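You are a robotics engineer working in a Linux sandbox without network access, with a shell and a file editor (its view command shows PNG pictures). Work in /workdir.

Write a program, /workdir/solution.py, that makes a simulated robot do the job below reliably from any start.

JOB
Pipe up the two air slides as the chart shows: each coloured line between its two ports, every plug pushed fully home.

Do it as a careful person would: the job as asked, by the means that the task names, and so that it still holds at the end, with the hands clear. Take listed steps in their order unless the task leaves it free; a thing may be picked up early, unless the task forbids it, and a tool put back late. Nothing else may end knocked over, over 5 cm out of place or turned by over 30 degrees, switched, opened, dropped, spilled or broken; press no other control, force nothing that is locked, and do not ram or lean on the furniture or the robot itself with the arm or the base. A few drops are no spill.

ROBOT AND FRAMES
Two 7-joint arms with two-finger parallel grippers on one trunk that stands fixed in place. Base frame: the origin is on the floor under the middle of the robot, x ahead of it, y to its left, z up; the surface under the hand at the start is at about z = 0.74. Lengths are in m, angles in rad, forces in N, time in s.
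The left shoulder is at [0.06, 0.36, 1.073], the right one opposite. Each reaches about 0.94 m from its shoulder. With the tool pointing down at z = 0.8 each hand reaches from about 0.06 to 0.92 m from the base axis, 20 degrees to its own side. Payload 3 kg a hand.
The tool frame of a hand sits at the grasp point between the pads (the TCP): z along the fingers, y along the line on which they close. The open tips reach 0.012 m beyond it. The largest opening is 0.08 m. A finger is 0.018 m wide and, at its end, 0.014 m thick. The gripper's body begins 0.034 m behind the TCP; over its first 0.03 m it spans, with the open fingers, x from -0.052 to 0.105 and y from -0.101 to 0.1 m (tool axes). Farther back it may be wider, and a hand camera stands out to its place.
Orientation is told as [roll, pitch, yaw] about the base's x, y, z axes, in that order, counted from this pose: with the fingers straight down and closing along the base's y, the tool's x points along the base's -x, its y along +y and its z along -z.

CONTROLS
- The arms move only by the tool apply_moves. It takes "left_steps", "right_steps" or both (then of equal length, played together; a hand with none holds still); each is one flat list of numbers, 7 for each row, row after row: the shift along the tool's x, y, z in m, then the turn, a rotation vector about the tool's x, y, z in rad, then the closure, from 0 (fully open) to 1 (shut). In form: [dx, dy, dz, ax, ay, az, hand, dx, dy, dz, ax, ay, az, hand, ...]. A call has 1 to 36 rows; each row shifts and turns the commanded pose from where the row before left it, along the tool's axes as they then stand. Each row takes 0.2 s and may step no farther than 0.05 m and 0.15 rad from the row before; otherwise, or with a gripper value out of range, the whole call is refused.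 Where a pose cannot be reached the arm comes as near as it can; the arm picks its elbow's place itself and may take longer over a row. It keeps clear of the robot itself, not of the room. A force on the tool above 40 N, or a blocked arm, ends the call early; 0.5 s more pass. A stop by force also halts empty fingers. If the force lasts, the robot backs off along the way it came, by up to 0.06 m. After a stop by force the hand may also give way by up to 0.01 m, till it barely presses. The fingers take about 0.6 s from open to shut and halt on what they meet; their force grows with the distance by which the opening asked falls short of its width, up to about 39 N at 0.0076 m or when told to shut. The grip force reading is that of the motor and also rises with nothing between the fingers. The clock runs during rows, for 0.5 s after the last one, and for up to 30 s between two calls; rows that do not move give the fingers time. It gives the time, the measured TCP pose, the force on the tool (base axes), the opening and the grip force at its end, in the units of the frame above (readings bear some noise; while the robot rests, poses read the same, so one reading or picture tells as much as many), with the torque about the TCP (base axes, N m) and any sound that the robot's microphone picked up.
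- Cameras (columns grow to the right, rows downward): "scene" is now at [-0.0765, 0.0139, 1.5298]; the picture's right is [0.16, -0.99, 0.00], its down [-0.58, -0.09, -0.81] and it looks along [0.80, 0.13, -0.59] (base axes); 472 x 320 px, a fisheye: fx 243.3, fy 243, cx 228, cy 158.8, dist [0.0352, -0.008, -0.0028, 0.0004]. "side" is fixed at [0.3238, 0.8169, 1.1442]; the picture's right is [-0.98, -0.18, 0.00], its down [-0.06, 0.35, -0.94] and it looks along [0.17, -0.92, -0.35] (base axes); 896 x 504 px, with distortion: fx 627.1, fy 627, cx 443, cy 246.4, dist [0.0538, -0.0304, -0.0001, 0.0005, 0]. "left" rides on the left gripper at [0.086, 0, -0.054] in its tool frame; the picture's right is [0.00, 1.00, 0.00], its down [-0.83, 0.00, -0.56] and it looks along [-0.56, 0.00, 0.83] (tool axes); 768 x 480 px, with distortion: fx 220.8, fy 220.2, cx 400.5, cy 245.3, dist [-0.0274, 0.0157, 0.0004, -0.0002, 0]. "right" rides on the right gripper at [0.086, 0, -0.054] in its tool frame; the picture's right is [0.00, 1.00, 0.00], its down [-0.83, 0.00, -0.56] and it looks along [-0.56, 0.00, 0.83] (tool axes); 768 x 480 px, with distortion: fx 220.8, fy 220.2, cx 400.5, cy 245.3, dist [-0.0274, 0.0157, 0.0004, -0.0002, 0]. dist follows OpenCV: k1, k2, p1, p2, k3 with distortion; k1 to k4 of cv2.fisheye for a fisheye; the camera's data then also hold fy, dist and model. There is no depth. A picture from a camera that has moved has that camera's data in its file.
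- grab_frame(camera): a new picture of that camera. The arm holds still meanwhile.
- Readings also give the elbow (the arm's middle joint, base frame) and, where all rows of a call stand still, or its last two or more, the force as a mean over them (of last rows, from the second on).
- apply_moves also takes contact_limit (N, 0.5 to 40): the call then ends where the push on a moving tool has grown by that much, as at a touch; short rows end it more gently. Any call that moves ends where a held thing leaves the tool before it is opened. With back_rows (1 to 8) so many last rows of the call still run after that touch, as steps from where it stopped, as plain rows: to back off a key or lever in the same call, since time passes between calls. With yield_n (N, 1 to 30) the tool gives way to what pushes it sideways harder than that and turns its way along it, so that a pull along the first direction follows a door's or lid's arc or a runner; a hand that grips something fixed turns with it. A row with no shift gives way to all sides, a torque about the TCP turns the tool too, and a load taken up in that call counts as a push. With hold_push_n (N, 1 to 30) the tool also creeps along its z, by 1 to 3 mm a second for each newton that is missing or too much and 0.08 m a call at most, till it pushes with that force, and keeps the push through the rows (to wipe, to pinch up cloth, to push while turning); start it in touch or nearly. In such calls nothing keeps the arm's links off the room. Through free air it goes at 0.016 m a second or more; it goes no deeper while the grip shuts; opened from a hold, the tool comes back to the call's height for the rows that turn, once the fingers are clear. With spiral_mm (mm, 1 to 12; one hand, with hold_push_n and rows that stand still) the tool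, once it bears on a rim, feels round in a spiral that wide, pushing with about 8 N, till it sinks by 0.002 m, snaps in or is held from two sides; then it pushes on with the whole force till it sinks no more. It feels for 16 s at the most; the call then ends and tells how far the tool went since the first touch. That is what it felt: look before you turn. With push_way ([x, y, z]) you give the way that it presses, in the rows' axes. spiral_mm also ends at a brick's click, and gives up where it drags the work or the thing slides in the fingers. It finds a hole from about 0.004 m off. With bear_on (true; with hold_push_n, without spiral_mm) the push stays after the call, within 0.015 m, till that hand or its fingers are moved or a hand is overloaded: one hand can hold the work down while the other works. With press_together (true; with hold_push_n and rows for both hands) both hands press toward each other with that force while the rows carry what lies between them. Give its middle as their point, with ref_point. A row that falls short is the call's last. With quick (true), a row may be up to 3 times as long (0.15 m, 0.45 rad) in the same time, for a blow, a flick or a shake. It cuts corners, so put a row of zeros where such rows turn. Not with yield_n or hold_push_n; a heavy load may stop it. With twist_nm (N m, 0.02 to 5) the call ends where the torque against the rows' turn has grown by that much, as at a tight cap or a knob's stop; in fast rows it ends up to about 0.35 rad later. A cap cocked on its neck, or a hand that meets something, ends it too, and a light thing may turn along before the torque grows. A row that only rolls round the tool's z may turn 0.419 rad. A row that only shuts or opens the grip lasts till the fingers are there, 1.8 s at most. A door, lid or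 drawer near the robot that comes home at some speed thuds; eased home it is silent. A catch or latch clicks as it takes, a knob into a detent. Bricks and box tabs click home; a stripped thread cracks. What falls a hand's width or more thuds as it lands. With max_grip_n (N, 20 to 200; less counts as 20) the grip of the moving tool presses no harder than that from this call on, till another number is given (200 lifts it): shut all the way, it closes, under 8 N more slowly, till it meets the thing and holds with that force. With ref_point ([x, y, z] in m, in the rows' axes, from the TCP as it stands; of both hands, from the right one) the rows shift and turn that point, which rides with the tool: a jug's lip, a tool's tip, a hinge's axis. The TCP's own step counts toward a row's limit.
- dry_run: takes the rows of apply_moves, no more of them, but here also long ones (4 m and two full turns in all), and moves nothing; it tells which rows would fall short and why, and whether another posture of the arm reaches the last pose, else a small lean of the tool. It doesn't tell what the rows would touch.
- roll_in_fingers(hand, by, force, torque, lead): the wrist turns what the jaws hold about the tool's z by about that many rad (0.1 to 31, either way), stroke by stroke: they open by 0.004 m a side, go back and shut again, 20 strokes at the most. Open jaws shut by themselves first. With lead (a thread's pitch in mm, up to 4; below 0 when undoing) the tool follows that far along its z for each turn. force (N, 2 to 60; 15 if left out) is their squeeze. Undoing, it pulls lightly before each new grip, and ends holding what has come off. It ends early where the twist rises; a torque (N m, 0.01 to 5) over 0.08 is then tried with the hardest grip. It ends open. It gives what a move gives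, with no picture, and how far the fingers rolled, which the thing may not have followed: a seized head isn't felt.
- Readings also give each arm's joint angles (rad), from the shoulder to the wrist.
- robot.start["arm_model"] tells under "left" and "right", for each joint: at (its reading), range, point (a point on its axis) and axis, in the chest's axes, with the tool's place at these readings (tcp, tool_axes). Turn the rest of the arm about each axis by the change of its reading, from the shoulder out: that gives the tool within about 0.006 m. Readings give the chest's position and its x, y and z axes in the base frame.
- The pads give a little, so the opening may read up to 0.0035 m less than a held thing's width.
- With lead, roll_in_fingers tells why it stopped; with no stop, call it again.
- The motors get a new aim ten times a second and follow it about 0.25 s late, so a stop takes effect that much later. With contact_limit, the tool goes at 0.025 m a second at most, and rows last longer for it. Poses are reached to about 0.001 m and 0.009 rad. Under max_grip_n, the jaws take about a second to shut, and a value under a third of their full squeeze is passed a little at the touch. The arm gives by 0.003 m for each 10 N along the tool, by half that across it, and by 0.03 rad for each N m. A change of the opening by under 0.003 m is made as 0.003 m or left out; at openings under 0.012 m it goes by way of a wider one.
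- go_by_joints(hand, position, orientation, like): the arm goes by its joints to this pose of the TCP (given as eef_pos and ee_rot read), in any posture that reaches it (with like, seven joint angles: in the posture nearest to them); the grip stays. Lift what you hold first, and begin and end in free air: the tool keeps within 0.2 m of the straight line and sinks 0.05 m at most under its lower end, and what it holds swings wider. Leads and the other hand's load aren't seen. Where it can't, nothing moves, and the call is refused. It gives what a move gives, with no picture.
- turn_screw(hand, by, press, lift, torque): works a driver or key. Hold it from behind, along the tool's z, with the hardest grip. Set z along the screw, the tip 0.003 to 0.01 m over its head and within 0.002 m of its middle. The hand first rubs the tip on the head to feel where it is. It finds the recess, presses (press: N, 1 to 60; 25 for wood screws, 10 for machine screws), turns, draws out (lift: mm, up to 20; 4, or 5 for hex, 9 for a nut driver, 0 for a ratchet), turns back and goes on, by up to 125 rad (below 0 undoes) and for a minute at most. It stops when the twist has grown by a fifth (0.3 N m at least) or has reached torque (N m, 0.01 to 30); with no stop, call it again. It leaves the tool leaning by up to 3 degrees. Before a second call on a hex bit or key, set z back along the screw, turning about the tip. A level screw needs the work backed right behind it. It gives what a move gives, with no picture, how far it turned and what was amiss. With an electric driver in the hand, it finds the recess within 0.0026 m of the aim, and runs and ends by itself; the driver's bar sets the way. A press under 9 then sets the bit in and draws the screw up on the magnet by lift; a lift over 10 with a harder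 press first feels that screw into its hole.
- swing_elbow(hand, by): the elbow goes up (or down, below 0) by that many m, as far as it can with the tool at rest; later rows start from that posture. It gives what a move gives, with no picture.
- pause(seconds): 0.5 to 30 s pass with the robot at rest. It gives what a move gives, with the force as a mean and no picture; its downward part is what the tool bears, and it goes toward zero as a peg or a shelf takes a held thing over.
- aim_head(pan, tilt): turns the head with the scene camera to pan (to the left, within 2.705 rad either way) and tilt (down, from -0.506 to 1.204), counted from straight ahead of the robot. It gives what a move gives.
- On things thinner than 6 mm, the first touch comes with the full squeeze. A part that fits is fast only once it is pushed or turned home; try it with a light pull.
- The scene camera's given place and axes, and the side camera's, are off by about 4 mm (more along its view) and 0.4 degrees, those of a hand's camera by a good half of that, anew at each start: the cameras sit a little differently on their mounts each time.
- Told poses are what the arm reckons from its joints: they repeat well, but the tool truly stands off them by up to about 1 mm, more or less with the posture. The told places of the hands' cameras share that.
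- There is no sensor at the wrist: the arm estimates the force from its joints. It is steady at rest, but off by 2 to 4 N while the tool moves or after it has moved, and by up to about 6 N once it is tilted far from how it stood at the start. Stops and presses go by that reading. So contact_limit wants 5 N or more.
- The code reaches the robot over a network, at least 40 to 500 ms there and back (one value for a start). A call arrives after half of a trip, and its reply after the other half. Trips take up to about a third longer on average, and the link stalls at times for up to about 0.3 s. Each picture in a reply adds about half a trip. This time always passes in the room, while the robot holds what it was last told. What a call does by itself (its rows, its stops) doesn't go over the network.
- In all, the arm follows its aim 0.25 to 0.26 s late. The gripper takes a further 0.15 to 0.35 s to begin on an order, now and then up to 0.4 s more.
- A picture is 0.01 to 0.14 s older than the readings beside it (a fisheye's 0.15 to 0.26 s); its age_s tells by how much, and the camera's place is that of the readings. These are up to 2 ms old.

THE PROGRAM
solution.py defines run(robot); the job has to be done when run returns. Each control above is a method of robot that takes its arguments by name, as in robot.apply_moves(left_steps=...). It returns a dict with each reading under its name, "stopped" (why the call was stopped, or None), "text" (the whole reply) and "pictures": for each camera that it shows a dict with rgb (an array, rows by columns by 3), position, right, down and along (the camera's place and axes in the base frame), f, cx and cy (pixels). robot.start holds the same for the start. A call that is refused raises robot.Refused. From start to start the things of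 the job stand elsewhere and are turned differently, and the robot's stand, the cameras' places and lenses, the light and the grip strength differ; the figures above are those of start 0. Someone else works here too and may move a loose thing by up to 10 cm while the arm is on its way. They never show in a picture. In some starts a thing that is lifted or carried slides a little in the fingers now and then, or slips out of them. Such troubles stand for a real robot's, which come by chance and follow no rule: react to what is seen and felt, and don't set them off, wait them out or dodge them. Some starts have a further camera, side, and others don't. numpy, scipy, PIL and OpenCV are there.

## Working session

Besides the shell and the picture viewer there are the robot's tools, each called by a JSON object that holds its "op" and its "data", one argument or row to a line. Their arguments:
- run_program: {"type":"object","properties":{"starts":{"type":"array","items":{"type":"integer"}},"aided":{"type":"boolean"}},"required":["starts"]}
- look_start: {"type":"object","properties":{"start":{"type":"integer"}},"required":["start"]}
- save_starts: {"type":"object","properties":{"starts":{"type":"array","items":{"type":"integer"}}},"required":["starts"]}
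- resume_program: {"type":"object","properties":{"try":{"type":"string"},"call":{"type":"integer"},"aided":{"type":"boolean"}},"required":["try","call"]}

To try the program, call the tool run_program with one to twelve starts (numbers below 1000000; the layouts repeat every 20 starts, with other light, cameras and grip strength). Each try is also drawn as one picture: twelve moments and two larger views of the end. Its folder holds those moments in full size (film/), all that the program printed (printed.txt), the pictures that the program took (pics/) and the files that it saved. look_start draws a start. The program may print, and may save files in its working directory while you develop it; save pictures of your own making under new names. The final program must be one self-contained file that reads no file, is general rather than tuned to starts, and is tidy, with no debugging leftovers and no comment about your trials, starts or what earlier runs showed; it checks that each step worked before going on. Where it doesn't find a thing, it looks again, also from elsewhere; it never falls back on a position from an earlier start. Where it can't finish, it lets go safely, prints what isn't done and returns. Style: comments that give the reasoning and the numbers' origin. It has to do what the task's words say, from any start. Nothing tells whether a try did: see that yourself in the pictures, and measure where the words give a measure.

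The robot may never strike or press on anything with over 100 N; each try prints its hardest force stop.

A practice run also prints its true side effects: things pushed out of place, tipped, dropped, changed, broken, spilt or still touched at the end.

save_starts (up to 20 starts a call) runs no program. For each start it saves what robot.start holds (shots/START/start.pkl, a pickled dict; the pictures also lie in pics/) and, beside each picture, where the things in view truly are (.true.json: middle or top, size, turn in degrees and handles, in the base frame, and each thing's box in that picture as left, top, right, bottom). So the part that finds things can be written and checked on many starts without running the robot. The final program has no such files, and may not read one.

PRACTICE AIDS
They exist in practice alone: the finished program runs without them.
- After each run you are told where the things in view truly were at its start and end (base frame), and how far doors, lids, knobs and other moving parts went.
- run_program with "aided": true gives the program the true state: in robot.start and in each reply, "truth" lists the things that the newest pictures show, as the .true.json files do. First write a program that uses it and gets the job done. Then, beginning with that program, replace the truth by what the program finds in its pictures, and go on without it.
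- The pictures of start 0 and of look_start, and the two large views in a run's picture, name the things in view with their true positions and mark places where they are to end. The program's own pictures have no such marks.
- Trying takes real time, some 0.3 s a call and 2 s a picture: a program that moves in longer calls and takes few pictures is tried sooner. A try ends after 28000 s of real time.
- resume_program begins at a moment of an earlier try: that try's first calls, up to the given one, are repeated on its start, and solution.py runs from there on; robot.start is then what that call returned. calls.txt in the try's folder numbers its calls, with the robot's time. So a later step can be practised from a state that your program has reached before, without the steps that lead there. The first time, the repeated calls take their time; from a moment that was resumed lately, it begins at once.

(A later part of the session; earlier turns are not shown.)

```bash
cd /workdir/dev; cat parts/9_run.py; cat hook.py
```

```text
# ======================================================================================
# The job
# ======================================================================================
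class Job:
    def __init__(self, robot):
        self.arms = [Arm(robot, name) for name in SIDES]
        self.arm = None                                   # the one at work; the other is parked
        self.chart = None
        self.loose = {colour: [] for colour in COLOURS}   # plugs as last seen
        self.home = {}                                    # port: its plug
        self.order = []                                   # of the ports that are still to serve
        self.tried = Counter()                            # by (port, what was tried)
        self.random = np.random.default_rng(0)

    # --- Getting to know the bench -----------------------------------------------------
    def find_ports(self):
        for x, y, z in ((0.48, 0.19, 0.26), (0.38, 0.17, 0.24), (0.56, 0.17, 0.26), (0.42, 0.3, 0.3)):
            rail = find_rail([arm.look_from((x, y * arm.side, z), tool_axes(0.15)) for arm in self.arms])
            if rail:
                for arm in self.arms:
                    arm.rail = np.r_[rail[0], BENCH_Z, rail[1]]
                return
        raise Stuck("the row of ports was not found")

    def use(self, arm):
        if arm is not self.arm:
            self.arms[1 - self.arms.index(arm)].park()
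            self.arm = arm
        if arm.twisted:
            arm.park()

    def calibrate(self, arm):
        self.use(arm)
        for step in (0.0, 0.025):
            above = [arm.look_down(-0.13, arm.side * (y + step)) for y in (0.32, 0.22, 0.12, 0.02)]
            close = [arm.look_from((x, arm.side * (y + step), z), tool_axes(lean)) for x, y, z, lean in (
                (-0.11, 0.0, 0.09, 0.2), (-0.045, 0.04, 0.06, LEAN), (-0.045, 0.16, 0.06, LEAN),
                (-0.045, 0.265, 0.06, LEAN))]
            pads = find_pads(above)
            adjust(arm, close, 0.015, pads)
            agree = adjust(arm, above + close, 0.006, pads)
            note('cal', arm.name, len(pads), agree, arm.rail, arm.mount)
            if agree >= 8:
                self.take_in(Scene(above))
                return
        raise Stuck("the ports could not be measured")

    def study_chart(self):
        for position, lean in (((0.0, 0.0, 0.30), 0.5), ((0.03, 0.0, 0.27), 0.5), ((-0.03, 0.03, 0.27), 0.6),
                               ((0.03, -0.03, 0.32), 0.35), ((-0.06, 0.0, 0.24), 0.6)):
            self.arm.shift((0, 0, max(0, 0.22 - self.arm.pose()[0][2])))
            self.chart = read_chart(self.arm.look_from(position, tool_axes(lean)))
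            note('chart', self.chart)
            if self.chart:
                return
        raise Stuck("the chart could not be read")

    def wanted(self, colour):
        return 2 - sum(plug.colour == colour for plug in self.home.values())

    def take_in(self, scene):
        """Bring what is known of the lines up to date where a scene shows them."""
        for colour in COLOURS:
            if self.wanted(colour):
                seated = [plug.position for plug in self.home.values() if plug.colour == colour]
                seen = scene.loose_plugs(colour, self.wanted(colour), seated)
                unseen = list(self.loose[colour])
                for new in seen:
                    old = min(unseen, key=lambda plug: apart(plug, new), default=None)
                    if old and (apart(old, new) < 0.03 or scene.covers(old.position) and len(seen) > 1):
                        unseen.remove(old)
                unseen.sort(key=lambda plug: (scene.covers(plug.position),
                                              -min((apart(plug, new) for new in seen), default=0)))
                self.loose[colour] = (seen + unseen)[:self.wanted(colour)]
        for plug in self.home.values():
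            if scene.covers(plug.position):
                plug.tube = scene.follow_tube(plug)
        note_scene(self, scene)

    def search(self):
        """Look over the whole bench until every loose plug is known."""
        for x in (-0.13, -0.22, -0.07):
            for arm in sorted(self.arms, key=lambda arm: arm is not self.arm):
                if all(len(self.loose[colour]) == self.wanted(colour) for colour in COLOURS):
                    return
                note('search', x, {c: len(v) for c, v in self.loose.items()})
                self.use(arm)
                self.take_in(Scene([arm.look_down(x, arm.side * y) for y in (-0.02, 0.1, 0.22, 0.34, 0.44)]))

    def ends(self):
        """Each port's plug, for the lines of which both are known; loose ones do not cross."""
        ends = {}
        for colour in COLOURS:
            if len(self.loose[colour]) == self.wanted(colour):
                loose = sorted(self.loose[colour], key=lambda plug: plug.position[1])
                for port in range(len(PORTS)):
                    if self.chart[port] == colour:
                        ends[port] = self.home.get(port) or loose.pop()
        return ends

    def arm_for(self, plug, port):
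        """The arm that has less far to reach; the other one if that has failed to get there."""
        def stretch(arm):
            to_plug = arm.stretch(grip_point(plug), tool_axes(LEAN, plug.yaw))
            return max(to_plug, arm.stretch(HOME[port], tool_axes(LEAN))) + (to_plug > WRIST_REACH)
        return sorted(self.arms, key=stretch)[self.tried[port, "reach"] % 2]

    def inspect(self, plug):
        x, y = min(plug.position[0], -0.06), plug.position[1]
        scene = Scene([self.arm.look_down(x + dx, y + dy) for dx, dy in ((0, 0.05), (0, -0.05), (-0.06, 0))])
        self.take_in(scene)
        if plug in self.loose[plug.colour]:               # not seen again where it was
            self.loose[plug.colour].remove(plug)
        return scene

    def check_ports(self):
        """Look at every plug that was pushed home, and strike off those that no longer are."""
        for arm in sorted(self.arms, key=lambda arm: arm is not self.arm):
            arm.heard_pop = False
            ports = [port for port in self.home if PORTS[port, 1] * arm.side > 0]
            if ports:
                self.use(arm)
                views = [arm.look_down(-0.06, arm.side * y) for y in (-0.02, 0.09, 0.2, 0.31)]
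            for port in ports:
                near = sorted(views, key=lambda view: abs(view.position[1] - PORTS[port, 1]))[:2]
                plug = fit_plug(near, self.home[port], np.array([0.002, 0.001, 0.001, 0.15, 0.02, 0.02]))
                note_fit('check%d' % port, near[0], plug, self.home[port])
                # A plug that has not snapped in stands out by 4 mm.
                if plug.quality < 0.35 or plug.position[0] < HOME[port, 0] - 0.003:
                    note('FAIL check', port)
                    del self.home[port]

    # --- One plug ----------------------------------------------------------------------
    def choose_grip(self, scene, plug, port):
        """The least risky grip within reach, and whether it is on the body."""
        others = scene.others(plug)
        others = others[np.linalg.norm(others - plug.position, axis=1) < 0.22]
        heights = scene.at(scene.height[plug.colour], plug.tube)
        # By its tube a plug is only drawn out, to be taken later.  What has failed counts against
        # its kind, and some chance keeps the very same grip from being tried again.
        kinds = (("body", 0.0, body_grips(plug, others)), ("tube", 0.9, tube_grips(plug, heights, others)))
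        options = [(grip.risk + extra + self.tried[port, kind] * self.random.uniform(0.3, 0.6), kind, grip)
                   for kind, extra, grips in kinds for grip in grips]
        options.sort(key=lambda option: option[0])
        out_of_reach = []
        for risk, kind, grip in options:
            if any(np.abs(grip.axes - axes).max() < 0.08 for axes in out_of_reach) or not all(
                    hand_has_room(grip.position + shift * grip.axes[:, 1], grip.axes, grip.gaps, self.home)
                    for shift in {0.0, grip.aside / 2, grip.aside}):
                continue
            if self.arm.reaches((grip.position, grip.axes)):
                note('PORT', port, self.arm.name, plug.colour, plug.position, round(plug.yaw, 2), 'q', round(plug.quality, 2), kind, round(risk, 2), np.array(grip.gaps), grip.aside, 'clean' if grip.clean else 'DIRTY', 'yaw', round(np.arctan2(-grip.axes[0, 1], grip.axes[1, 1]), 2), len(out_of_reach))
                return kind, grip._replace(risk=risk)
            out_of_reach.append(grip.axes)
        self.tried[port, "reach"] += 1
        raise Failure("no grip is within reach")

    def take(self, plug, kind, grip):
        """Bring the fingers down and shut them."""
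        arm, axes = self.arm, grip.axes
        goal = grip.position + axes[:, 1] * (grip.gaps[0] - grip.gaps[1]) / 2
        hover = goal - 0.021 * axes[:, 2]                 # the finger tips just clear a plug
        entry = hover + grip.aside * axes[:, 1]
        if not (arm.move((entry - 0.075 * axes[:, 2], axes), opening=sum(grip.gaps))
                and arm.move((entry - 0.02 * axes[:, 2], axes), step=0.02)
                and arm.move((entry, axes), (hover, axes), step=0.005, contact_limit=10)):
            raise Failure("something is in the way over the plug")
        if kind == "body":
            view = arm.look()
            there = fit_plug([view], plug, np.array([0.001, 0.0015, 0.001, 0.05, 0.03, 0.05]))
            note_fit('hover', view, there, plug)
            if there.quality < 0.35 or abs(plug.beside(there.position[:2])[1]) > 0.004:
                raise Failure("the plug has been moved")
        # The bench is hard, so the last millimetres go in short rows.
        if not (arm.move((goal - 0.005 * axes[:, 2], axes), step=0.004, contact_limit=7)
                and arm.move((goal, axes), step=0.001, contact_limit=7)):
            note('touch', arm.pose()[0] - goal)
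            arm.shift(-0.0015 * axes[:, 2])
        if arm.pose()[0][2] > goal[2] + 0.006:
            raise Failure("the fingers met something on their way down")
        if abs(grip.gaps[0] - grip.gaps[1]) > 0.002:
            arm.shift(grip.position - goal, contact_limit=10)
        if not arm.stay(2, opening=0.0):                  # the tips caught on the bench
            arm.shift(-0.001 * axes[:, 2])
            arm.stay(4)
        note('grip', arm.opening, arm.reply[arm.name + '_grip_force'], arm.pose()[0] - grip.position, arm.force)
        if arm.opening < 0.001 and kind == "body":
            raise Failure("the fingers shut on nothing")

    def holds_plug(self):
        # The body is 16 mm across the flats and 18.5 across the corners; the pads give by 1 mm.
        return 0.013 < self.arm.opening < 0.0188

    def in_tool(self, plug):
        position, axes = self.arm.pose()
        return Plug(plug.colour, (plug.position - position) @ axes, axes.T @ plug.axes, plug.quality)

    def in_rail(self, held):
        position, axes = self.arm.pose()
        return Plug(held.colour, position + axes @ held.position, axes @ held.axes)

    def measure(self, held):
        """The plug's pose in the tool frame, as the hand camera shows it now."""
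        view, guess = self.arm.look(), self.in_rail(held)
        plug = fit_held(view, guess)
        note_fit('held', view, plug, guess)
        return self.in_tool(plug)

    def insert(self, held, port):
        """Carry the held plug to its port and push it home; False if it will not go in."""
        arm = self.arm

        def short_of_home(gap, lift=0.0):
            # The hand levels a plug that has tipped in the fingers, as far as it has room to.
            lean = np.clip(LEAN - np.arcsin((tool_axes(LEAN) @ held.axes)[2, 0]), LEAN - 0.02, LEAN + 0.2)
            axes = tool_axes(lean)
            return HOME[port] + (STEM_END - gap, 0, lift) - axes @ held.along(STEM_END), axes

        # 24 mm over the ports the plug passes over the tubes of those that are home.  It keeps
        # its distance, so that it can be picked up again should it slip out on the way.
        if not arm.move(short_of_home(0.06, 0.024), step=0.03, contact_limit=self.snag_limit(port)):
            return False
        for attempt in range(3):
            # Two pictures with different backgrounds; unless both show that the plug has slid,
            # the pose that the bench gave it is the more exact.
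            seen = []
            for pose in (short_of_home(0.03, 0.018), short_of_home(0.022)):
                if not (arm.move(pose, pose, step=0.02) and self.holds_plug()):
                    return False
                seen.append(self.measure(held))
            slides = [np.linalg.norm((arm.pose()[1] @ (plug.along(STEM_END) - held.along(STEM_END))) * (0.4, 1, 1))
                      for plug in seen]
            if min(slides) > 0.002 or attempt:
                held = seen[np.argmin(slides)]
                note('slid', np.array(slides))
            if not arm.move(short_of_home(0.018), contact_limit=10):
                continue
            # The plugs snap in at about 15 N; 26 N covers the stiffest push fit.
            arm.stay(5, hold_push_n=26, spiral_mm=3, push_way=arm.pose()[1][0].tolist())
            note('push', arm.heard('snap'), arm.pose()[0] - short_of_home(0)[0], arm.force, arm.opening, arm.reply['time'])
            arm.aim = arm.told_pose()
            if arm.heard("snap"):
                # The arm's give makes a pull of about 5 N out of 2 mm.
                depth = arm.pose()[0][0]
                arm.shift((-0.002, 0, 0))
                if not arm.heard("pop") and arm.pose()[0][0] > depth - 0.0015:
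                    arm.shift((0.002, 0, 0))
                    return True
            note('NOSNAP', port, self.measure(held) and '')
            arm.shift((-0.02, 0, 0), step=0.005)
        return False

    def lay_down(self, plug, port, grip, farthest, height=0.08):
        """Take what is held to a place, near where it was taken, where the plug lies free."""
        arm, plan = self.arm, Plan(self.ends(), self.home)
        spot = plan.free_spot(self.order, port, grip.position[:2], farthest)
        low = over_bench(np.arccos(-grip.axes[2, 2])) + 0.003
        axes = next((axes for axes in (turn("z", spot.swing * part) @ grip.axes for part in (1.0, 0.5))
                     if hand_has_room(np.r_[spot.place, low], axes, grip.gaps, self.home)
                     and arm.reaches(((*spot.place, low), axes))), grip.axes)
        position, held_axes = arm.pose()
        arm.move(((*position[:2], height), held_axes), ((*spot.place, height), axes), step=0.02,
                 contact_limit=self.snag_limit(port))
        note('laid', arm.pose()[0], bool(arm.reply['stopped']), arm.force)
        position, axes = arm.pose()
        arm.move(((*position[:2], low), axes), step=0.005, contact_limit=7)
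        self.loose[plug.colour] = [spot.plug] + [spot.mate] * (plan.mates[port] not in self.home)

    def let_go(self):
        arm = self.arm
        arm.stay(2, opening=min(arm.opening + 0.012, MAX_OPENING) if arm.closure == 1 else None)
        position, axes = arm.pose()
        arm.shift(max(0.11 - position[2], 0) * axes[:, 2] / axes[2, 2], step=0.02)

    def snag_limit(self, port):
        """A free line drags with under 3 N and the reading wanders by 6; more is dared each time."""
        return min(7 + 5 * (self.tried[port, "body"] + self.tried[port, "tube"]), 30)

    def lift(self, plug, port, grip):
        """Raise the plug over the other lines; False if it is caught."""
        arm, tip, limit = self.arm, plug.along(STEM_END), self.snag_limit(port)
        clear = HOME[0, 0] + FERRULE_END - 0.005
        # A stem that lies under a seated plug, or sticks in a port, is drawn out first.
        if tip[0] > clear and (tip[2] > PORT_HEIGHT - COLLAR_OUTER
                               or any(abs(PORTS[other, 1] - tip[1]) < 0.025 for other in self.home)):
            arm.shift((clear - tip[0], 0, 0.001), step=0.01, contact_limit=limit)
        return arm.shift(-0.065 * grip.axes[:, 2], step=0.015, contact_limit=limit)

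    def serve(self, plug, port, kind, grip):
        """Take a plug, and seat it if it is its turn and the hold is good; else lay it down better."""
        arm, mate = self.arm, Plan(self.ends(), self.home).mates[port]
        self.tried[port, kind] += 1
        self.take(plug, kind, grip)
        if kind == "tube" or not grip.clean:
            # It is kept low, to slide out from under other lines; one that is caught goes only a short way.
            self.lay_down(plug, port, grip, 0.16 if grip.clean else 0.05, grip.position[2] + 0.008)
            self.tried[port, "body"] *= kind == "body"
            return
        # The fingers have centred the plug and turned it their way.
        held = self.in_tool(Plug(plug.colour, plug.position, arm.pose()[1] @ tool_axes(LEAN).T))
        held.position[1] = 0.0
        free = self.lift(plug, port, grip)
        if free and port != self.order[0]:
            self.lay_down(plug, port, grip, 0.16)
            self.tried[port, "body"] = 0
        elif free and self.holds_plug() and self.insert(held, port):
            self.home[port], other = drape(Plug(plug.colour, HOME[port], np.eye(3)), self.ends()[mate],
                                           mate in self.home)
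            self.loose[plug.colour] = [other] * (mate not in self.home)
            if mate in self.home:
                self.home[mate] = other
        elif arm.opening > 0.002:
            note('FAIL relay', free, arm.opening, arm.force, arm.pose()[0], arm.reply['stopped'])
            self.lay_down(plug, port, grip, 0.05, 0.08 if free else grip.position[2] + 0.008)
            raise Failure("the plug could not be brought home")
        else:
            raise Failure("the plug slipped out of the fingers")

    # --- All of them -------------------------------------------------------------------
    def pipe_up(self):
        put_off, searches = Counter(), 0
        for _ in range(45):
            if any(arm.heard_pop for arm in self.arms) or len(self.home) == len(PORTS):
                self.check_ports()
            if len(self.ends()) < len(PORTS) and searches < 6:
                searches += 1
                self.search()
            ends = self.ends()
            plan = Plan(ends, self.home)
            if not plan.waiting:
                return
            self.order = plan.order(lambda port: (
                put_off[port] + 0.15 * sum(self.tried[port, kind] for kind in ("body", "tube", "reach"))
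                + 0.03 * (self.arm_for(ends[port], port) is not self.arm)))
            port = next((port for port in plan.to_move_aside(self.order) if self.tried[port, "aside"] < 2),
                        self.order[0])
            self.use(self.arm_for(ends[port], port))
            scene = self.inspect(ends[port])
            plug = self.ends().get(port)
            if plug is None or not plug.quality or apart(plug, ends[port]) > 0.05:
                note('moved', port)
                continue
            try:
                self.tried[port, "aside"] += port != self.order[0]
                kind, grip = self.choose_grip(scene, plug, port)
                if grip.risk > 0.6 and port not in put_off and len(self.order) > 1:
                    put_off[port] = min(grip.risk, 1.0) / 2       # perhaps another had better go first
                    continue
                put_off.clear()
                self.serve(plug, port, kind, grip)
            except Failure as failure:
                note('FAIL', port, failure)
                print(f"{PORT_NAMES[port]}: {failure}; trying again.")
            self.let_go()


def run(robot):
    job = Job(robot)
    try:
        job.find_ports()
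        for arm in job.arms:
            job.calibrate(arm)
        job.study_chart()
        job.pipe_up()
    except (Stuck, robot.Refused) as reason:
        print("Stopped:", reason)
    if job.arm:
        with contextlib.suppress(Stuck, robot.Refused):
            job.let_go()
            job.arm.park()
    missing = [name for port, name in enumerate(PORT_NAMES) if port not in job.home]
    print("Not piped: " + ", ".join(missing) if missing else "All ten plugs are home.")


# ---- development logging ----
import pickle as _pk, time as _tm
_run = run
class _Log:
    def __init__(s, r):
        s._r = r; s.start = r.start; s.Refused = r.Refused
        s.log = [('start', {}, s._strip(r.start))]
    def _strip(s, rep):
        d = dict(rep); d['pictures'] = {c: {k: v for k, v in p.items() if k != 'rgb'} for c, p in rep.get('pictures', {}).items()}
        return d
    def __getattr__(s, n):
        f = getattr(s._r, n)
        def g(**kw):
            rep = f(**kw); s.log.append((n, kw, s._strip(rep))); return rep
        return g
_L = None; _N = []; _E = []
def note(*a):
    _N.append(f'[{len(_L.log)-1 if _L else 0}] ' + ' '.join(str(x) for x in a).replace('np.float64', ''))
    if _L is None: print(_N[-1])
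def _p(p): return dict(colour=p.colour, position=p.position.copy(), axes=p.axes.copy(), quality=p.quality, tube=p.tube.copy())
def _a(a): return dict(name=a.name, rail=a.rail.copy(), mount=a.mount.copy(), bias=a.bias.copy())
def note_scene(job, scene):
    if _L: _E.append(dict(kind='scene', call=len(_L.log) - 1, n=len(scene.views), arm=_a(scene.views[0].arm), loose=[_p(p) for v in job.loose.values() for p in v], home={k: _p(p) for k, p in job.home.items()}))
def note_fit(kind, view, plug, guess):
    if _L is None: return
    _E.append(dict(kind=kind, call=len(_L.log) - 1, arm=_a(view.arm), plug=_p(plug), guess=_p(guess)))
    t = _L.log[-1][2].get('truth'); err = ''
    if t:
        t = t['things'] if isinstance(t, dict) else t
        c = view.arm.to_base(plug.along(0.002), np.eye(3))[0]; t = [x for x in t if x['name'] == plug.colour + ' plug']
        if t: err = 'true_err %s' % (min((c - x['centre'] for x in t), key=np.linalg.norm) * 1000).round(1)
    note(' ', kind, 'q %.2f' % plug.quality, 'd', ((plug.position - guess.position) @ guess.axes * 1000).round(1), Rotation.from_matrix(guess.axes.T @ plug.axes).as_euler('xyz').round(2), 'tip', ((plug.along(STEM_END) - guess.along(STEM_END)) * 1000).round(1), err)
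def run(robot):
    global _L
    _L = _Log(robot); np.set_printoptions(suppress=True, precision=4, linewidth=200); _N.clear(); _E.clear()
    try: _run(_L)
    finally:
        _pk.dump(_L.log, open('log.pkl', 'wb')); _pk.dump(_E, open('events.pkl', 'wb')); open('notes.txt', 'w').write('\n'.join(_N) + '\n')
        print('cpu', round(_tm.process_time()), 'fails', sum('FAIL' in n for n in _N))
```

```bash
cd /workdir/dev; cat t19.py; echo ------; cat t18.py; echo ------; cat mkheld.py; echo ------; cat rs.py; echo -----; cat qual.py; echo ----; cat off.py; echo ----; cat t16.py
```

```text
from t18 import *
def fit2(view, guess, first=REAR_FACES, prior=0.5, K=4):
    ray = (guess.position - view.position) / np.linalg.norm(guess.position - view.position)
    far, high, roll = np.mgrid[-0.012:0.0121:0.003, -0.008:0.0081:0.0005, -np.pi / 9:0.6:np.pi / 18].reshape(3, -1)
    positions = guess.position + np.outer(far, ray) + np.outer(high, np.cross(ray, guess.axes[:, 1]))
    axes = guess.axes @ Rotation.from_euler("x", roll[:, None]).as_matrix()
    scores = first[0].score(view, view.maps[guess.colour], positions, axes, 1.8, True)
    def merit(positions, axes):
        s = plug_score([view], guess.colour, positions, axes, 0.0005, True)
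        return s - prior*(5 * np.linalg.norm(positions - guess.position, axis=1) + 0.2 * np.linalg.norm(axes[:, :, 0] - guess.axes[:, 0], axis=1))
    starts = [guess]
    for _ in range(K):
        best = np.argmax(scores)
        starts.append(Plug(guess.colour, positions[best], axes[best]))
        scores[(np.abs(far - far[best]) < 0.004) & (np.abs(high - high[best]) < 0.0012)] = -9
    fits = []
    for plug in starts:
        pitches = np.arange(-0.5, 0.51, 0.01)
        ax = Rotation.from_rotvec(np.outer(pitches, guess.axes[:, 1])).as_matrix() @ plug.axes
        pos = plug.along(-BODY_HALF) + BODY_HALF * ax[:, :, 0]
        best = np.argmax(merit(pos, ax))
        fits.append(fit_plug([view], Plug(guess.colour, pos[best], ax[best]), (0.0015, 0.0004, 0.0004, 0.05, 0.02, 0.015), rough=False))
    return max(fits, key=lambda p: merit(p.position[None], p.axes[None])[0])
for tt in (0.25,0.4):
  sol.TT[0]=tt
  bench(f'whole {tt}',lambda v,g:fit2(v,g,WHOLE_PLUG,K=6)); bench(f'rear {tt}',lambda v,g:fit2(v,g,K=6))
------
from off import *
import sys,time
D=pickle.load(open('held.pkl','rb'))
D2=[]
for a,b in zip(D,D[1:]):
    if a[0]==b[0] and b[1].call-a[1].call==2:
        v=b[1]; w=View.__new__(View); w.__dict__.update(v.__dict__); d=(v.lens[:2,2]-a[1].lens[:2,2]).round().astype(int); R=lambda im:np.roll(im,d[::-1],(0,1))
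        w.tones=[v.tones,R(a[1].tones)]; w.maps={k:np.minimum(v.maps[k],R(a[1].maps[k])) for k in v.maps}
        if not (b[0]=='09:33' and 480<v.call<502 or b[0]=='08:14' and 910<v.call<940): D2.append((b[0],w,*b[2:]))
D=D2
def grid_fit(view, guess, wfinal=0.0, prior=1.0, K=4):
    ray = guess.position - view.position; ray /= np.linalg.norm(ray)
    up = np.cross(ray, guess.axes[:, 1])
    far, high, roll = (g.ravel() for g in np.meshgrid(np.arange(-0.012, 0.0121, 0.003), np.arange(-0.008, 0.0081, 0.0005), np.arange(-2, 4) * np.pi / 18))
    positions = guess.position + np.outer(far, ray) + np.outer(high, up)
    axes = guess.axes @ Rotation.from_euler("x", roll[:, None]).as_matrix()
    scores = REAR_FACES[0].score(view, view.maps[guess.colour], positions, axes, 1.8, True)
    def merit(positions, axes):
        s = (1-wfinal)*plug_score([view], guess.colour, positions, axes, 0.0005, True, REAR_FACES)
        if wfinal: s = s + wfinal*plug_score([view], guess.colour, positions, axes, 0.0005, True, WHOLE_PLUG)
        return s - prior*(5 * np.linalg.norm(positions - guess.position, axis=1) + 0.2 * np.linalg.norm(axes[:, :, 0] - guess.axes[:, 0], axis=1))
    starts = [guess]
    for _ in range(K):
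        best = np.argmax(scores)
        starts.append(Plug(guess.colour, positions[best], axes[best]))
        scores[(np.abs(far - far[best]) < 0.004) & (np.abs(high - high[best]) < 0.0012)] = -9
    fits = []
    for plug in starts:
        pitches = np.arange(-0.5, 0.51, 0.01)
        ax = Rotation.from_rotvec(np.outer(pitches, guess.axes[:, 1])).as_matrix() @ plug.axes
        pos = plug.along(-BODY_HALF) + BODY_HALF * ax[:, :, 0]
        best = np.argmax(merit(pos, ax))
        fits.append(fit_plug([view], Plug(guess.colour, pos[best], ax[best]), (0.0015, 0.0004, 0.0004, 0.05, 0.02, 0.015), REAR_FACES, rough=False))
    return max(fits, key=lambda p: merit(p.position[None], p.axes[None])[0])
def bench(name,f,step=1):
    t0=time.time(); res={}; ims=[]
    for mode in (0,1):
        rng=np.random.default_rng(1); E=[];C=[]
        for n,v,g,t,first in D:
            ax=v.tool[1]; y=ax[:,1]; x=t.axes[:,0]-y*(y@t.axes[:,0]); x/=np.linalg.norm(x); A=np.c_[x,y,np.cross(x,y)]; pos=t.position-y*((t.position-v.tool[0])@y)
            g=Plug(t.colour,pos+mode*rng.uniform(-1,1,3)*(0.006,0,0.004),A@turn('y',mode*rng.uniform(-.25,.25)))
            p=f(v,g); e=(p.along(STEM_END)-t.along(STEM_END))*1000; E.append(e); C.append(t.colour)
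            if abs(e[2])>2 or abs(e[0])>5: ims.append(label(draw_plug(v,p,2,50),f'{n}:{v.call} {e[0]:.0f} {e[2]:.0f}'))
        E=np.array(E); bad=(abs(E[:,2])>2)|(abs(E[:,0])>5)
        print(name,mode,len(E),'bad',bad.sum(),dict(Counter(np.array(C)[bad].tolist())),'med',np.median(E,0).round(1),'sd',E[~bad].std(0).round(2),'%ds'%(time.time()-t0))
    if ims: save('a.png',tile(ims[:32],8))
if __name__=='__main__':
    bench('old',fit_held); bench('grid.5',lambda v,g:grid_fit(v,g,0.5)); bench('grid',grid_fit)
------
from heldset import *
out=[]
for name,v,g,t,p,first in items(sys.argv[1]):
    c=v.project(t.position).astype(int); o=c-70; sl=np.s_[o[1]:o[1]+140,o[0]:o[0]+140]
    w=View.__new__(View); w.__dict__.update(position=v.position,axes=v.axes,dist=v.dist,lens=v.lens.copy(),opening=v.opening,tool=v.tool,call=v.call,
        balanced=v.balanced[sl].copy(),tones=v.tones[sl].copy(),maps={k:v.maps[k][sl].copy() for k in (g.colour,'yellow')})
    w.lens[:2,2]-=o; out.append((name,w,g,t,first))
pickle.dump(out,open('held.pkl','wb')); print(len(out))
------
"""run summary: python3 rs.py 007"""
import sys,glob,pickle,numpy as np,re
np.set_printoptions(suppress=True,precision=3,linewidth=200)
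for d in sorted(glob.glob(f'/workdir/runs/{sys.argv[1]}*')):
    log=pickle.load(open(d+'/log.pkl','rb')); print('==',d.split('/')[-1]); out=[]
    for i,(n,kw,rep) in enumerate(log):
        s=rep.get('stopped')
        if s and 'hold_push_n' not in kw and 'contact_limit' not in kw:
            h='left' if 'left_steps' in kw else 'right'
            out.append((i,'STOP '+s[11:75]+f" {rep[h+'_eef_pos']} {rep[h+'_ee_rot']}"))
        h=[l for l in rep.get('text','').split('\n') if 'heard' in l and l!='heard: snap']
        if h: out.append((i,' '.join(h)))
    for l in open(d+'/notes.txt'):
        if re.search(sys.argv[2] if len(sys.argv)>2 else 'FAIL|PORT|moved|search',l): out.append((int(l[1:l.index(']')]),l[l.index(']')+2:].rstrip()[:150].replace('array','')))
    for i,s in sorted(out,key=lambda x:x[0]): print(i,s)
-----
from off import *
import sys
T={};F=[];seen=set();E=[];M=[]
for run in sorted(glob.glob('../runs/'+sys.argv[1])):
    r=Run(run.split('/')[-1])
    for e in r.ev:
        if e['kind']!='scene': continue
        tr=[t for c in range(e['call']-2*e['n']-8*(e['n']==4),e['call']+1) for t in (r.log[c][2].get('truth') or []) if t['name'].endswith('plug')]; o=e['arm']['rail'][:3]
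        for d in e['loose']:
            k=(run,tuple(d['position']))
            if d['quality']==0 or k in seen: continue
            seen.add(k); p=P(d); c=p.along(0.002)+o; t=min([t for t in tr if t['name']==p.colour+' plug'],key=lambda t:np.linalg.norm(c-t['centre']),default=None)
            dy=t and (np.degrees(p.yaw)-t['yaw']-90+180)%360-180
            if t is None or np.linalg.norm(c-t['centre'])>0.005 or abs(dy)>10: F.append((run[-7:],e['call'],p.colour,round(p.quality,2),p.position.round(2).tolist(),t and int(1000*np.linalg.norm(c-t['centre'])),t and int(dy)))
            else: T.setdefault(p.colour,[]).append(p.quality); E.append(np.r_[(c-t['centre'])*1000,dy])
for c,v in T.items(): print(c,len(v),np.sort(v)[:5].round(2))
print(np.median(E,0),np.std(E,0))
for f in F: print(*f)
----
"""offline loader: rebuild Views from a run's log.pkl + pics"""
import sol, pickle, glob, json, cv2, numpy as np
from sol import *
np.set_printoptions(suppress=True,precision=4,linewidth=200)
def save(f,im): cv2.imwrite(f,np.ascontiguousarray(im[...,::-1]) if im.ndim==3 else im)
def zoom(im,f): return cv2.resize(im,None,fx=f,fy=f,interpolation=cv2.INTER_CUBIC)
class Fake:
    def __init__(s,start): s.start=start
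def load(run):
    d=glob.glob(f'/workdir/runs/{run}')[0]; log=pickle.load(open(d+'/log.pkl','rb'))
    files=sorted([f for f in glob.glob(d+'/pics/*.png') if not f.split('/')[-1].startswith('000_')],key=lambda f:int(f.split('/')[-1].split('_')[0]))
    arms={n:Arm(Fake(log[0][2]),n) for n in SIDES}; views=[]; last=log[0][2]; k=0
    for i,(n,kw,rep) in enumerate(log):
        if 'left_eef_pos' in rep: last=rep
        if n=='grab_frame':
            c=kw['camera']; f=files[k]; k+=1
            if c not in arms: continue
            p=dict(rep['pictures'][c]); p['rgb']=cv2.imread(f)[...,::-1].copy(); arms[c].reply=last
            v=View(arms[c],p); v.call=i; v.truth=rep.get('truth'); v.file=f; views.append(v)
    return arms,views,log
def truth(layout):
    T={}
    for c in ['scene','left','right','side']:
        for t in json.load(open(f'/workdir/shots/{layout%20}/pics/000_{c}.true.json'))['things']: T[(t['name'],tuple(t['centre']))]=t
    return list(T.values())
RGB={'yellow':(230,190,0),'red':(230,0,0),'green':(0,170,0),'blue':(0,60,255),'black':(0,0,0)}
def draw_scene(sc,plugs,f=3,thr=0.55):
    im=np.full(sc.grid.shape[:2]+(3,),255,np.uint8); im[~sc.shown]=225
    for c in ['black','yellow','red','green','blue']:
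        m=sc.solid[c]>thr; im[m]=RGB[c]; lo=m&(sc.height[c]<0.009); im[lo]=(np.array(RGB[c])*0.45+140)
    im=cv2.resize(im,None,fx=f,fy=f,interpolation=cv2.INTER_NEAREST)
    px=lambda p: (((np.array(p)[...,:2]-sc.corner)/sc.CELL+0.5)*f)[...,::-1].astype(np.int32)
    for p in plugs:
        cv2.polylines(im,[px(p.tube)],False,(255,0,255),1); cv2.arrowedLine(im,tuple(px(p.position).tolist()),tuple(px(p.along(0.03)).tolist()),(255,0,255),1)
    return im[::-1,::-1].copy()
def draw_plug(v,p,f=4,half=40):
    c=v.project(p.position).astype(int); o=c-half
    im=cv2.getRectSubPix((255*np.clip(v.balanced*0.8,0,1)**0.7).astype(np.uint8),(2*half+1,2*half+1),tuple(map(float,c))); im=zoom(im,f)
    for pr in sol.WHOLE_PLUG:
        q=((v.project(p.position+pr.corners@p.axes.T)-o+0.5)*f-0.5).round().astype(int)
        fac=((v.position-p.position)@p.axes@pr.normals.T>pr.offsets)[pr.edge_faces].any(1)
        for a,b in pr.edges[fac]: cv2.line(im,tuple(q[a].tolist()),tuple(q[b].tolist()),(0,255,255),1)
    return im[::-1,::-1]
def tile(ims,n):
    h=max(i.shape[0] for i in ims); w=max(i.shape[1] for i in ims); ims=[np.pad(i,((0,h-i.shape[0]),(0,w-i.shape[1]),(0,0))) for i in ims]
    ims+=[ims[0]*0]*(-len(ims)%n); return np.vstack([np.hstack(ims[i:i+n]) for i in range(0,len(ims),n)])
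class Run:
    def __init__(s,run):
        s.d=d=glob.glob(f'/workdir/runs/{run}')[0]; s.log=pickle.load(open(d+'/log.pkl','rb')); s.ev=pickle.load(open(d+'/events.pkl','rb'))
        files=sorted([f for f in glob.glob(d+'/pics/*.png') if not f.split('/')[-1].startswith('000_')],key=lambda f:int(f.split('/')[-1].split('_')[0]))
        s.calls=[i for i,l in enumerate(s.log) if l[0]=='grab_frame']; s.files=dict(zip(s.calls,files[-len(s.calls):]))
    def view(s,call,arm=None):
        c=s.log[call][1]['camera']
        if arm is None: arm=min([e for e in s.ev if e['arm']['name']==c],key=lambda e:abs(e['call']-call))['arm']
        a=Arm(Fake(s.log[0][2]),c); a.rail,a.mount,a.bias=arm['rail'],arm['mount'],arm['bias']
        a.reply=next(l[2] for l in s.log[call::-1] if 'left_eef_pos' in l[2])
        p=dict(s.log[call][2]['pictures'][c]); p['rgb']=cv2.imread(s.files[call])[...,::-1].copy()
        v=View(a,p); v.call=call; v.truth=s.log[call][2].get('truth'); return v
    def scene(s,call):
        e=[e for e in s.ev if e['kind']=='scene' and e['call']<=call][-1]
        k=e.get('calls') or [c for c in s.calls if c<=e['call']][-8 if e['n']==4 else -e['n']:][:e['n']]
        return Scene([s.view(c,e['arm']) for c in k]),e
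def P(d):
    p=Plug(d['colour'],d['position'],d['axes'],d['quality']); p.tube=d['tube']; return p
def ortho(v,y0,z=0.02,w=0.5,x0=0.03,h=0.3,res=0.001):
    X,Y=np.mgrid[0:int(h/res),0:int(w/res)]*res; pts=np.dstack([x0-X,y0+w/2-Y,0*X+z])
    return (255*np.clip(sample(v.balanced,v.project(pts))*0.8,0,1)**0.7).astype(np.uint8)
def label(im,t):
    im=np.ascontiguousarray(im); cv2.putText(im,str(t),(3,14),0,0.5,(255,0,255),1,cv2.LINE_AA); return im
----
"""simulate the planner on the 20 true layouts"""
from off import *
import time,sys,os
sol.note=lambda *a:None
CH='yellow red red yellow green black blue blue black green'.split()
def layout(L):
    st=pickle.load(open(f'/workdir/shots/{L}/start.pkl','rb')); arms=[Arm(Fake(st),n) for n in SIDES]
    rail=find_rail([View(a,st['pictures'][a.name]) for a in arms])
    if rail is None: return None,None
    o=np.round((rail[0]-(0.02,0.01))/0.05)*0.05+(0.02,0.01)
    pl=[Plug(t['name'].split()[0],np.r_[t['centre'][:2]-o,AXIS_HEIGHT],turn('z',np.radians(t['yaw']+90)),1.0) for t in truth(L) if t['name'].endswith('plug')]
    ends={}
    for c in COLOURS:
        a,b=sorted([p for p in pl if p.colour==c],key=lambda p:-p.position[1]); da,db=drape(a,b,True); a.tube,b.tube=da.tube,db.tube
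        i,j=[k for k in range(10) if CH[k]==c]; ends[i],ends[j]=a,b
    return o,ends
if not os.path.exists('lay.pkl'): pickle.dump([layout(L) for L in range(20)],open('lay.pkl','wb'))
for L,(o,ends) in enumerate(pickle.load(open('lay.pkl','rb'))):
    if ends is None or (len(sys.argv)>1 and str(L) not in sys.argv[1:]): continue
    home=set(); out=[]; t=time.time(); n=Counter()
    while len(home)<10:
        pl=Plan(ends,home); order=pl.order(lambda p:0); q=next((q for q in pl.to_move_aside(order) if n[q]<2),None)
        if q is not None:
            s=pl.free_spot(order,q,ends[q].position[:2],0.16); out.append('[%d:%.1f (%.2f,%.2f)->(%.2f,%.2f)]'%(q,pl.to_take(q),*ends[q].position[:2],*s.place)); n[q]+=1
            ends=dict(ends); ends[q],ends[pl.mates[q]]=s.plug,s.mate
        else:
            q=order[0]; c=pl.to_take(q); out.append('%d'%q+(':%.1f'%c if c>0.25 else '')); m=pl.mates[q]; ends=dict(ends); ends[q],ends[m]=drape(Plug(CH[q],HOME[q],np.eye(3)),ends[m],m in home); home.add(q)
    print(L,o,' '.join(out),'%ds'%(time.time()-t))
```

```bash
cd /workdir/dev; cat parts/4_rail.py parts/5_chart.py; cat dec.py calls.py; ls ../; ls ../runs 2>/dev/null | head -40; nproc
```

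```text
# ======================================================================================
# The ports
# ======================================================================================
def find_rail(views):
    """Origin and yaw of the row of blue collars in the views' frame, or None."""
    spots = []
    for view in views:
        blue = cv2.morphologyEx((view.maps["blue"] > 0.4).astype(np.uint8), cv2.MORPH_CLOSE,
                                np.ones((3, 3), np.uint8))
        _, _, boxes, middles = cv2.connectedComponentsWithStats(blue)
        compact = (boxes[:, 4] >= 8) & (boxes[:, 2] < 50) & (boxes[:, 3] < 30)
        if compact.any():
            spots.extend(view.at_height(middles[compact], PORT_HEIGHT)[:, :2])
    if len(spots) < 7:
        return None
    spots = np.array(spots)
    tree = cKDTree(spots)
    best_score, best = 0.0, None
    for spot, port_y, yaw in itertools.product(spots, PORTS[:, 1], np.arange(-0.6, 0.6, 0.015)):
        along = np.array([-np.sin(yaw), np.cos(yaw)])
        origin = spot - port_y * along
        misses = tree.query(origin + PORTS[:, 1:2] * along)[0]
        score = ramp(misses, 0.02, 0.005).sum()
        if score > best_score:
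            best_score, best = score, (origin, yaw)
    # The row slid by one valve port still explains four or five collars, but no more.
    return best if best_score > 6.0 else None


def find_collar(view, port, reach):
    """The pixel of a free port's mouth, looked for within reach of where it should be."""
    cell = 0.0004
    half = int((COLLAR_OUTER + 0.002) / cell)
    radius = np.hypot(*np.mgrid[-half:half + 1, -half:half + 1]) * cell
    ring = ramp(radius, COLLAR_INNER - cell, COLLAR_INNER + cell) * ramp(
        radius, COLLAR_OUTER + cell, COLLAR_OUTER - cell)
    span = half + int(reach / cell)
    up, left = np.mgrid[-span:span + 1, -span:span + 1] * cell
    pixels = view.project(PORTS[port] + np.stack([0 * up, left, up], -1))
    patch = sample(np.maximum(view.balanced[..., 2] - view.balanced[..., 0], 0), pixels)
    match = cv2.matchTemplate(patch, ring.astype(np.float32), cv2.TM_CCOEFF_NORMED)
    row, column = np.unravel_index(np.argmax(match), match.shape)
    window = np.s_[row:row + 2 * half + 1, column:column + 2 * half + 1]
    if match[row, column] < 0.55 or sample(view.unhidden, pixels[window]).min() < 0.5:
        return None
    # The ring's outline includes its side wall; only the bore's rim lies in the mouth's plane.
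    middle = np.array([left[row + half, column + half], up[row + half, column + half]])
    level = np.median(patch[window][ring > 0.9])
    bore = ramp(patch, 0.85 * level, 0.15 * level - 1e-6)
    for _ in range(5):
        weight = bore * ramp(np.hypot(left - middle[0], up - middle[1]), 0.0068, 0.006) + 1e-9
        middle = np.array([(weight * left).sum(), (weight * up).sum()]) / weight.sum()
    if weight.sum() * cell ** 2 < 0.3 * np.pi * COLLAR_INNER ** 2:
        return None
    return view.project(PORTS[port] + (0.0, *middle))


def find_pads(views):
    """The open pads' middles as (point in the tool frame, pixel), from like views."""
    # The pads stay put in the pictures while dark things behind them do not.
    value = np.sort([view.balanced.max(axis=2) for view in views], axis=0)[-2]
    view, pads = views[0], []
    for side in (-1, 1):
        point = np.array([0.0, side * (view.opening / 2 + PAD_MIDDLE[0]), PAD_MIDDLE[1]])
        column, row = view.project(view.tool[0] + view.tool[1] @ point).astype(int)
        window = value[row - 45:row + 45, column - 45:column + 45]
        dark, light = np.median(window[38:52, 38:52]), np.quantile(window, 0.65)
        blob = cv2.morphologyEx((window < dark + 0.35 * (light - dark)).astype(np.uint8),
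                                cv2.MORPH_OPEN, cv2.getStructuringElement(cv2.MORPH_ELLIPSE, (11, 11)))
        _, labels, boxes, middles = cv2.connectedComponentsWithStats(blob)
        label = labels[45, 45]
        width, height = boxes[label, 2:4] / view.lens[0, 0]
        if abs(width - 0.197) < 0.03 and abs(height - 0.248) < 0.03:     # a pad's size as angles
            pads.append((point, middles[label] + (column - 45, row - 45)))
    return pads


def adjust(arm, views, reach, pads=()):
    """Fit the rail's pose and the camera's mount; gives the number of collars that agree.

    The pads tie the camera to the tool, the collars tie it to the rail.
    """
    arm.bias = np.median([view.bias for view in views], axis=0)
    seen = []
    for view in views:
        view.place()
        near = [port for port in range(len(PORTS))
                if abs(PORTS[port, 1] - view.position[1]) < 1.3 * abs(view.position[0])]
        found = [(port, find_collar(view, port, reach)) for port in near]
        found = [(PORTS[port], pixel) for port, pixel in found if pixel is not None]
        if found:
            seen.append((view, *map(np.array, zip(*found))))
    if not seen:
        return 0
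    first_guess = np.r_[arm.rail[:2], BENCH_Z, arm.rail[3], np.zeros(6)]
    # The mount's spread is the one stated for the hand cameras.
    spread = np.array([0.05, 0.05, 0.005, 0.1, 0.002, 0.002, 0.004, 0.004, 0.004, 0.004])

    def misfit(guess):
        arm.rail, arm.mount = guess[:4].copy(), guess[4:].copy()
        for view in views:
            view.place()
        errors = [(view.project(points) - pixels).ravel() / 0.5 for view, points, pixels in seen]
        position, axes = views[0].tool
        errors += [(views[0].project(position + axes @ point) - pixel) / 0.3 for point, pixel in pads]
        return np.concatenate([*errors, (guess - first_guess) / spread])

    fit = least_squares(misfit, np.r_[arm.rail, arm.mount], x_scale=0.001, loss="soft_l1", f_scale=2.0)
    errors = misfit(fit.x)[:-len(spread) - 2 * len(pads)].reshape(-1, 2)
    return int((np.linalg.norm(errors, axis=1) < 4).sum())


# ======================================================================================
# The chart
# ======================================================================================
def read_chart(view):
    """The colour that the chart gives to each port from left to right, or None.

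    The chart draws the ports as an evenly spaced row of dots in the order in which they
    stand, and each line as a U that hangs from two dots.
    """
    # Redraw the picture as a pinhole camera would see it, upright and aimed behind the rail.
    ahead = np.array([0.24, 0.0, 0.12]) - view.position
    ahead /= np.linalg.norm(ahead)
    right = np.cross(ahead, (0, 0, 1.0))
    right /= np.linalg.norm(right)
    rows, columns = np.mgrid[-200:200, -400:400] / 440.0
    rays = ahead + columns[..., None] * right + rows[..., None] * np.cross(ahead, right)
    over_blocks = view.position[2] - view.position[0] * rays[..., 2] / rays[..., 0] > 0.09
    pixels = view.project(view.position + rays)
    maps = {colour: sample(view.maps[colour], pixels) * over_blocks for colour in COLOURS}

    dots, legs = [], []
    for colour in HUES:
        _, labels, boxes, _ = cv2.connectedComponentsWithStats((maps[colour] > 0.4).astype(np.uint8))
        for label in 1 + np.argsort(-boxes[1:, 4])[:5]:
            left, top, width, height, area = boxes[label]
            shape = labels[top:top + height, left:left + width] == label
            if area < 150 or shape[:height // 2, width // 2].any():
                continue                          # not a U that is open at the top
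            for start, stop in ((0, width // 2), (width // 2, width)):
                points = np.argwhere(shape[:, start:stop])[:, ::-1] + (left + start, top)
                depth = points[:, 1] - points[:, 1].min()
                if depth.max() >= 36:
                    dots.append(points[depth < 16].mean(axis=0))
                    legs.append(points[(depth > 26) & (depth < 36)].mean(axis=0) - dots[-1])
            break
    if len(dots) != 2 * len(HUES):
        return None
    order = np.argsort([dot[0] for dot in dots])
    dots, legs = np.array(dots)[order], np.array(legs)[order]

    # Black is also the colour of the print, so its two places are found as the gaps that
    # make the row even (up to perspective) and that have a dark leg hanging from them.
    readings = []
    for taken in itertools.combinations(range(len(PORTS)), len(dots)):
        slots = np.array(taken, float)
        a, b, c = np.linalg.lstsq(np.c_[slots, np.ones_like(slots), -slots * dots[:, 0]],
                                  dots[:, 0], rcond=None)[0]
        every = np.arange(len(PORTS))
        across = (a * every + b) / (c * every + 1)
        if np.abs(across[list(taken)] - dots[:, 0]).max() > 0.12 * np.median(np.diff(across)):
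            continue
        row = np.c_[across, np.polyval(np.polyfit(*dots.T, 1), across)]
        slope, level = np.polyfit(dots[:, 0], legs, 1)
        down = across[:, None] * slope + level
        probes = row[:, None] + np.linspace(0, 1, 6)[:, None] * down[:, None]
        votes = np.array([sample(cv2.dilate(maps[colour], np.ones((3, 5))), probes).min(axis=1)
                          for colour in COLOURS])
        colours = [COLOURS[index] for index in votes.argmax(axis=0)]
        if votes.max(axis=0).min() > 0.4 and all(colours.count(colour) == 2 for colour in COLOURS):
            readings.append(colours)
    return readings[0] if len(readings) == 1 else None


"""python3 dec.py run:call:port ...  -> top view + obstacle points + chosen grip"""
from t14 import *
import sys
ims=[]
for a in sys.argv[1:]:
    run,call,port=a.split(':'); r=Run(run if '_' in run else sorted(glob.glob(f'../runs/*_start{run}'))[-1].split('/')[-1]); call=int(call); port=int(port)
    j,sc=job_at(r,call); p=j.ends().get(port); v=sc.views[0]; y0=p.position[1] if p else sc.views[-1].position[1]; res=0.0008
    im=ortho(v,y0,z=0.012,w=0.32,x0=0.01,h=0.3,res=res); px=lambda q:np.c_[(y0+0.16-q[:,1])/res,(0.01-q[:,0])/res].round().astype(np.int32)
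    if p:
        o=sc.others(p)
        for q,z in zip(px(o),o[:,2]): cv2.circle(im,tuple(q.tolist()),0,(0,255,255) if z<0.015 else (255,0,255))
        cv2.polylines(im,[px(p.tube)],False,(255,255,255),1)
        try:
            k,g=j.choose_grip(sc,p,port)
            for s,gap in zip((1,-1),g.gaps): cv2.polylines(im,[px(g.position+np.array([(-.009,s*gap,.012),(.009,s*gap,.012),(.009,s*(gap+.014),.012),(-.009,s*(gap+.014),.012)])@g.axes.T)],True,(255,128,0),1)
        except Failure as f: print(f)
    ims.append(label(im,a))
save('a.png',tile(ims,4))
from off import *
import sys
def show(run,a,b):
    r=Run(run); o=r.ev[-1]['arm']['rail'][:3]
    for i in range(a,b):
        n,kw,x=r.log[i]
        if n=='apply_moves':
            h='left' if 'left_steps' in kw else 'right'
            print(i,h[0],(x[h+'_eef_pos']-o).round(3),np.round(x[h+'_ee_rot'][1:],2),x[h+'_ft_force'],x[h+'_gripper_width'],(x['stopped'] or '')[11:18])
    return r
if __name__=='__main__':
    r=show(sys.argv[1],int(sys.argv[2]),int(sys.argv[3]))
    cs=[int(c) for c in sys.argv[4:]]
    if cs: save('a.png',tile([label(cv2.resize(r.view(min(r.calls,key=lambda k:abs(k-c))).rgb[::-1,::-1],None,fx=0.7,fy=0.7),c) for c in cs],3))
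dev
pics
runs
shots
solution.py
start0
002_start0
003_start0
004_start0
005_start0
006_start14
006_start17
006_start3
006_start7
007_start0
007_start14
007_start4
007_start5
008_start0
008_start1
008_start14
008_start3
008_start4
008_start5
008_start6
008_start7
009_start20
009_start21
009_start23
009_start26
009_start27
009_start29
009_start33
009_start37
2
```

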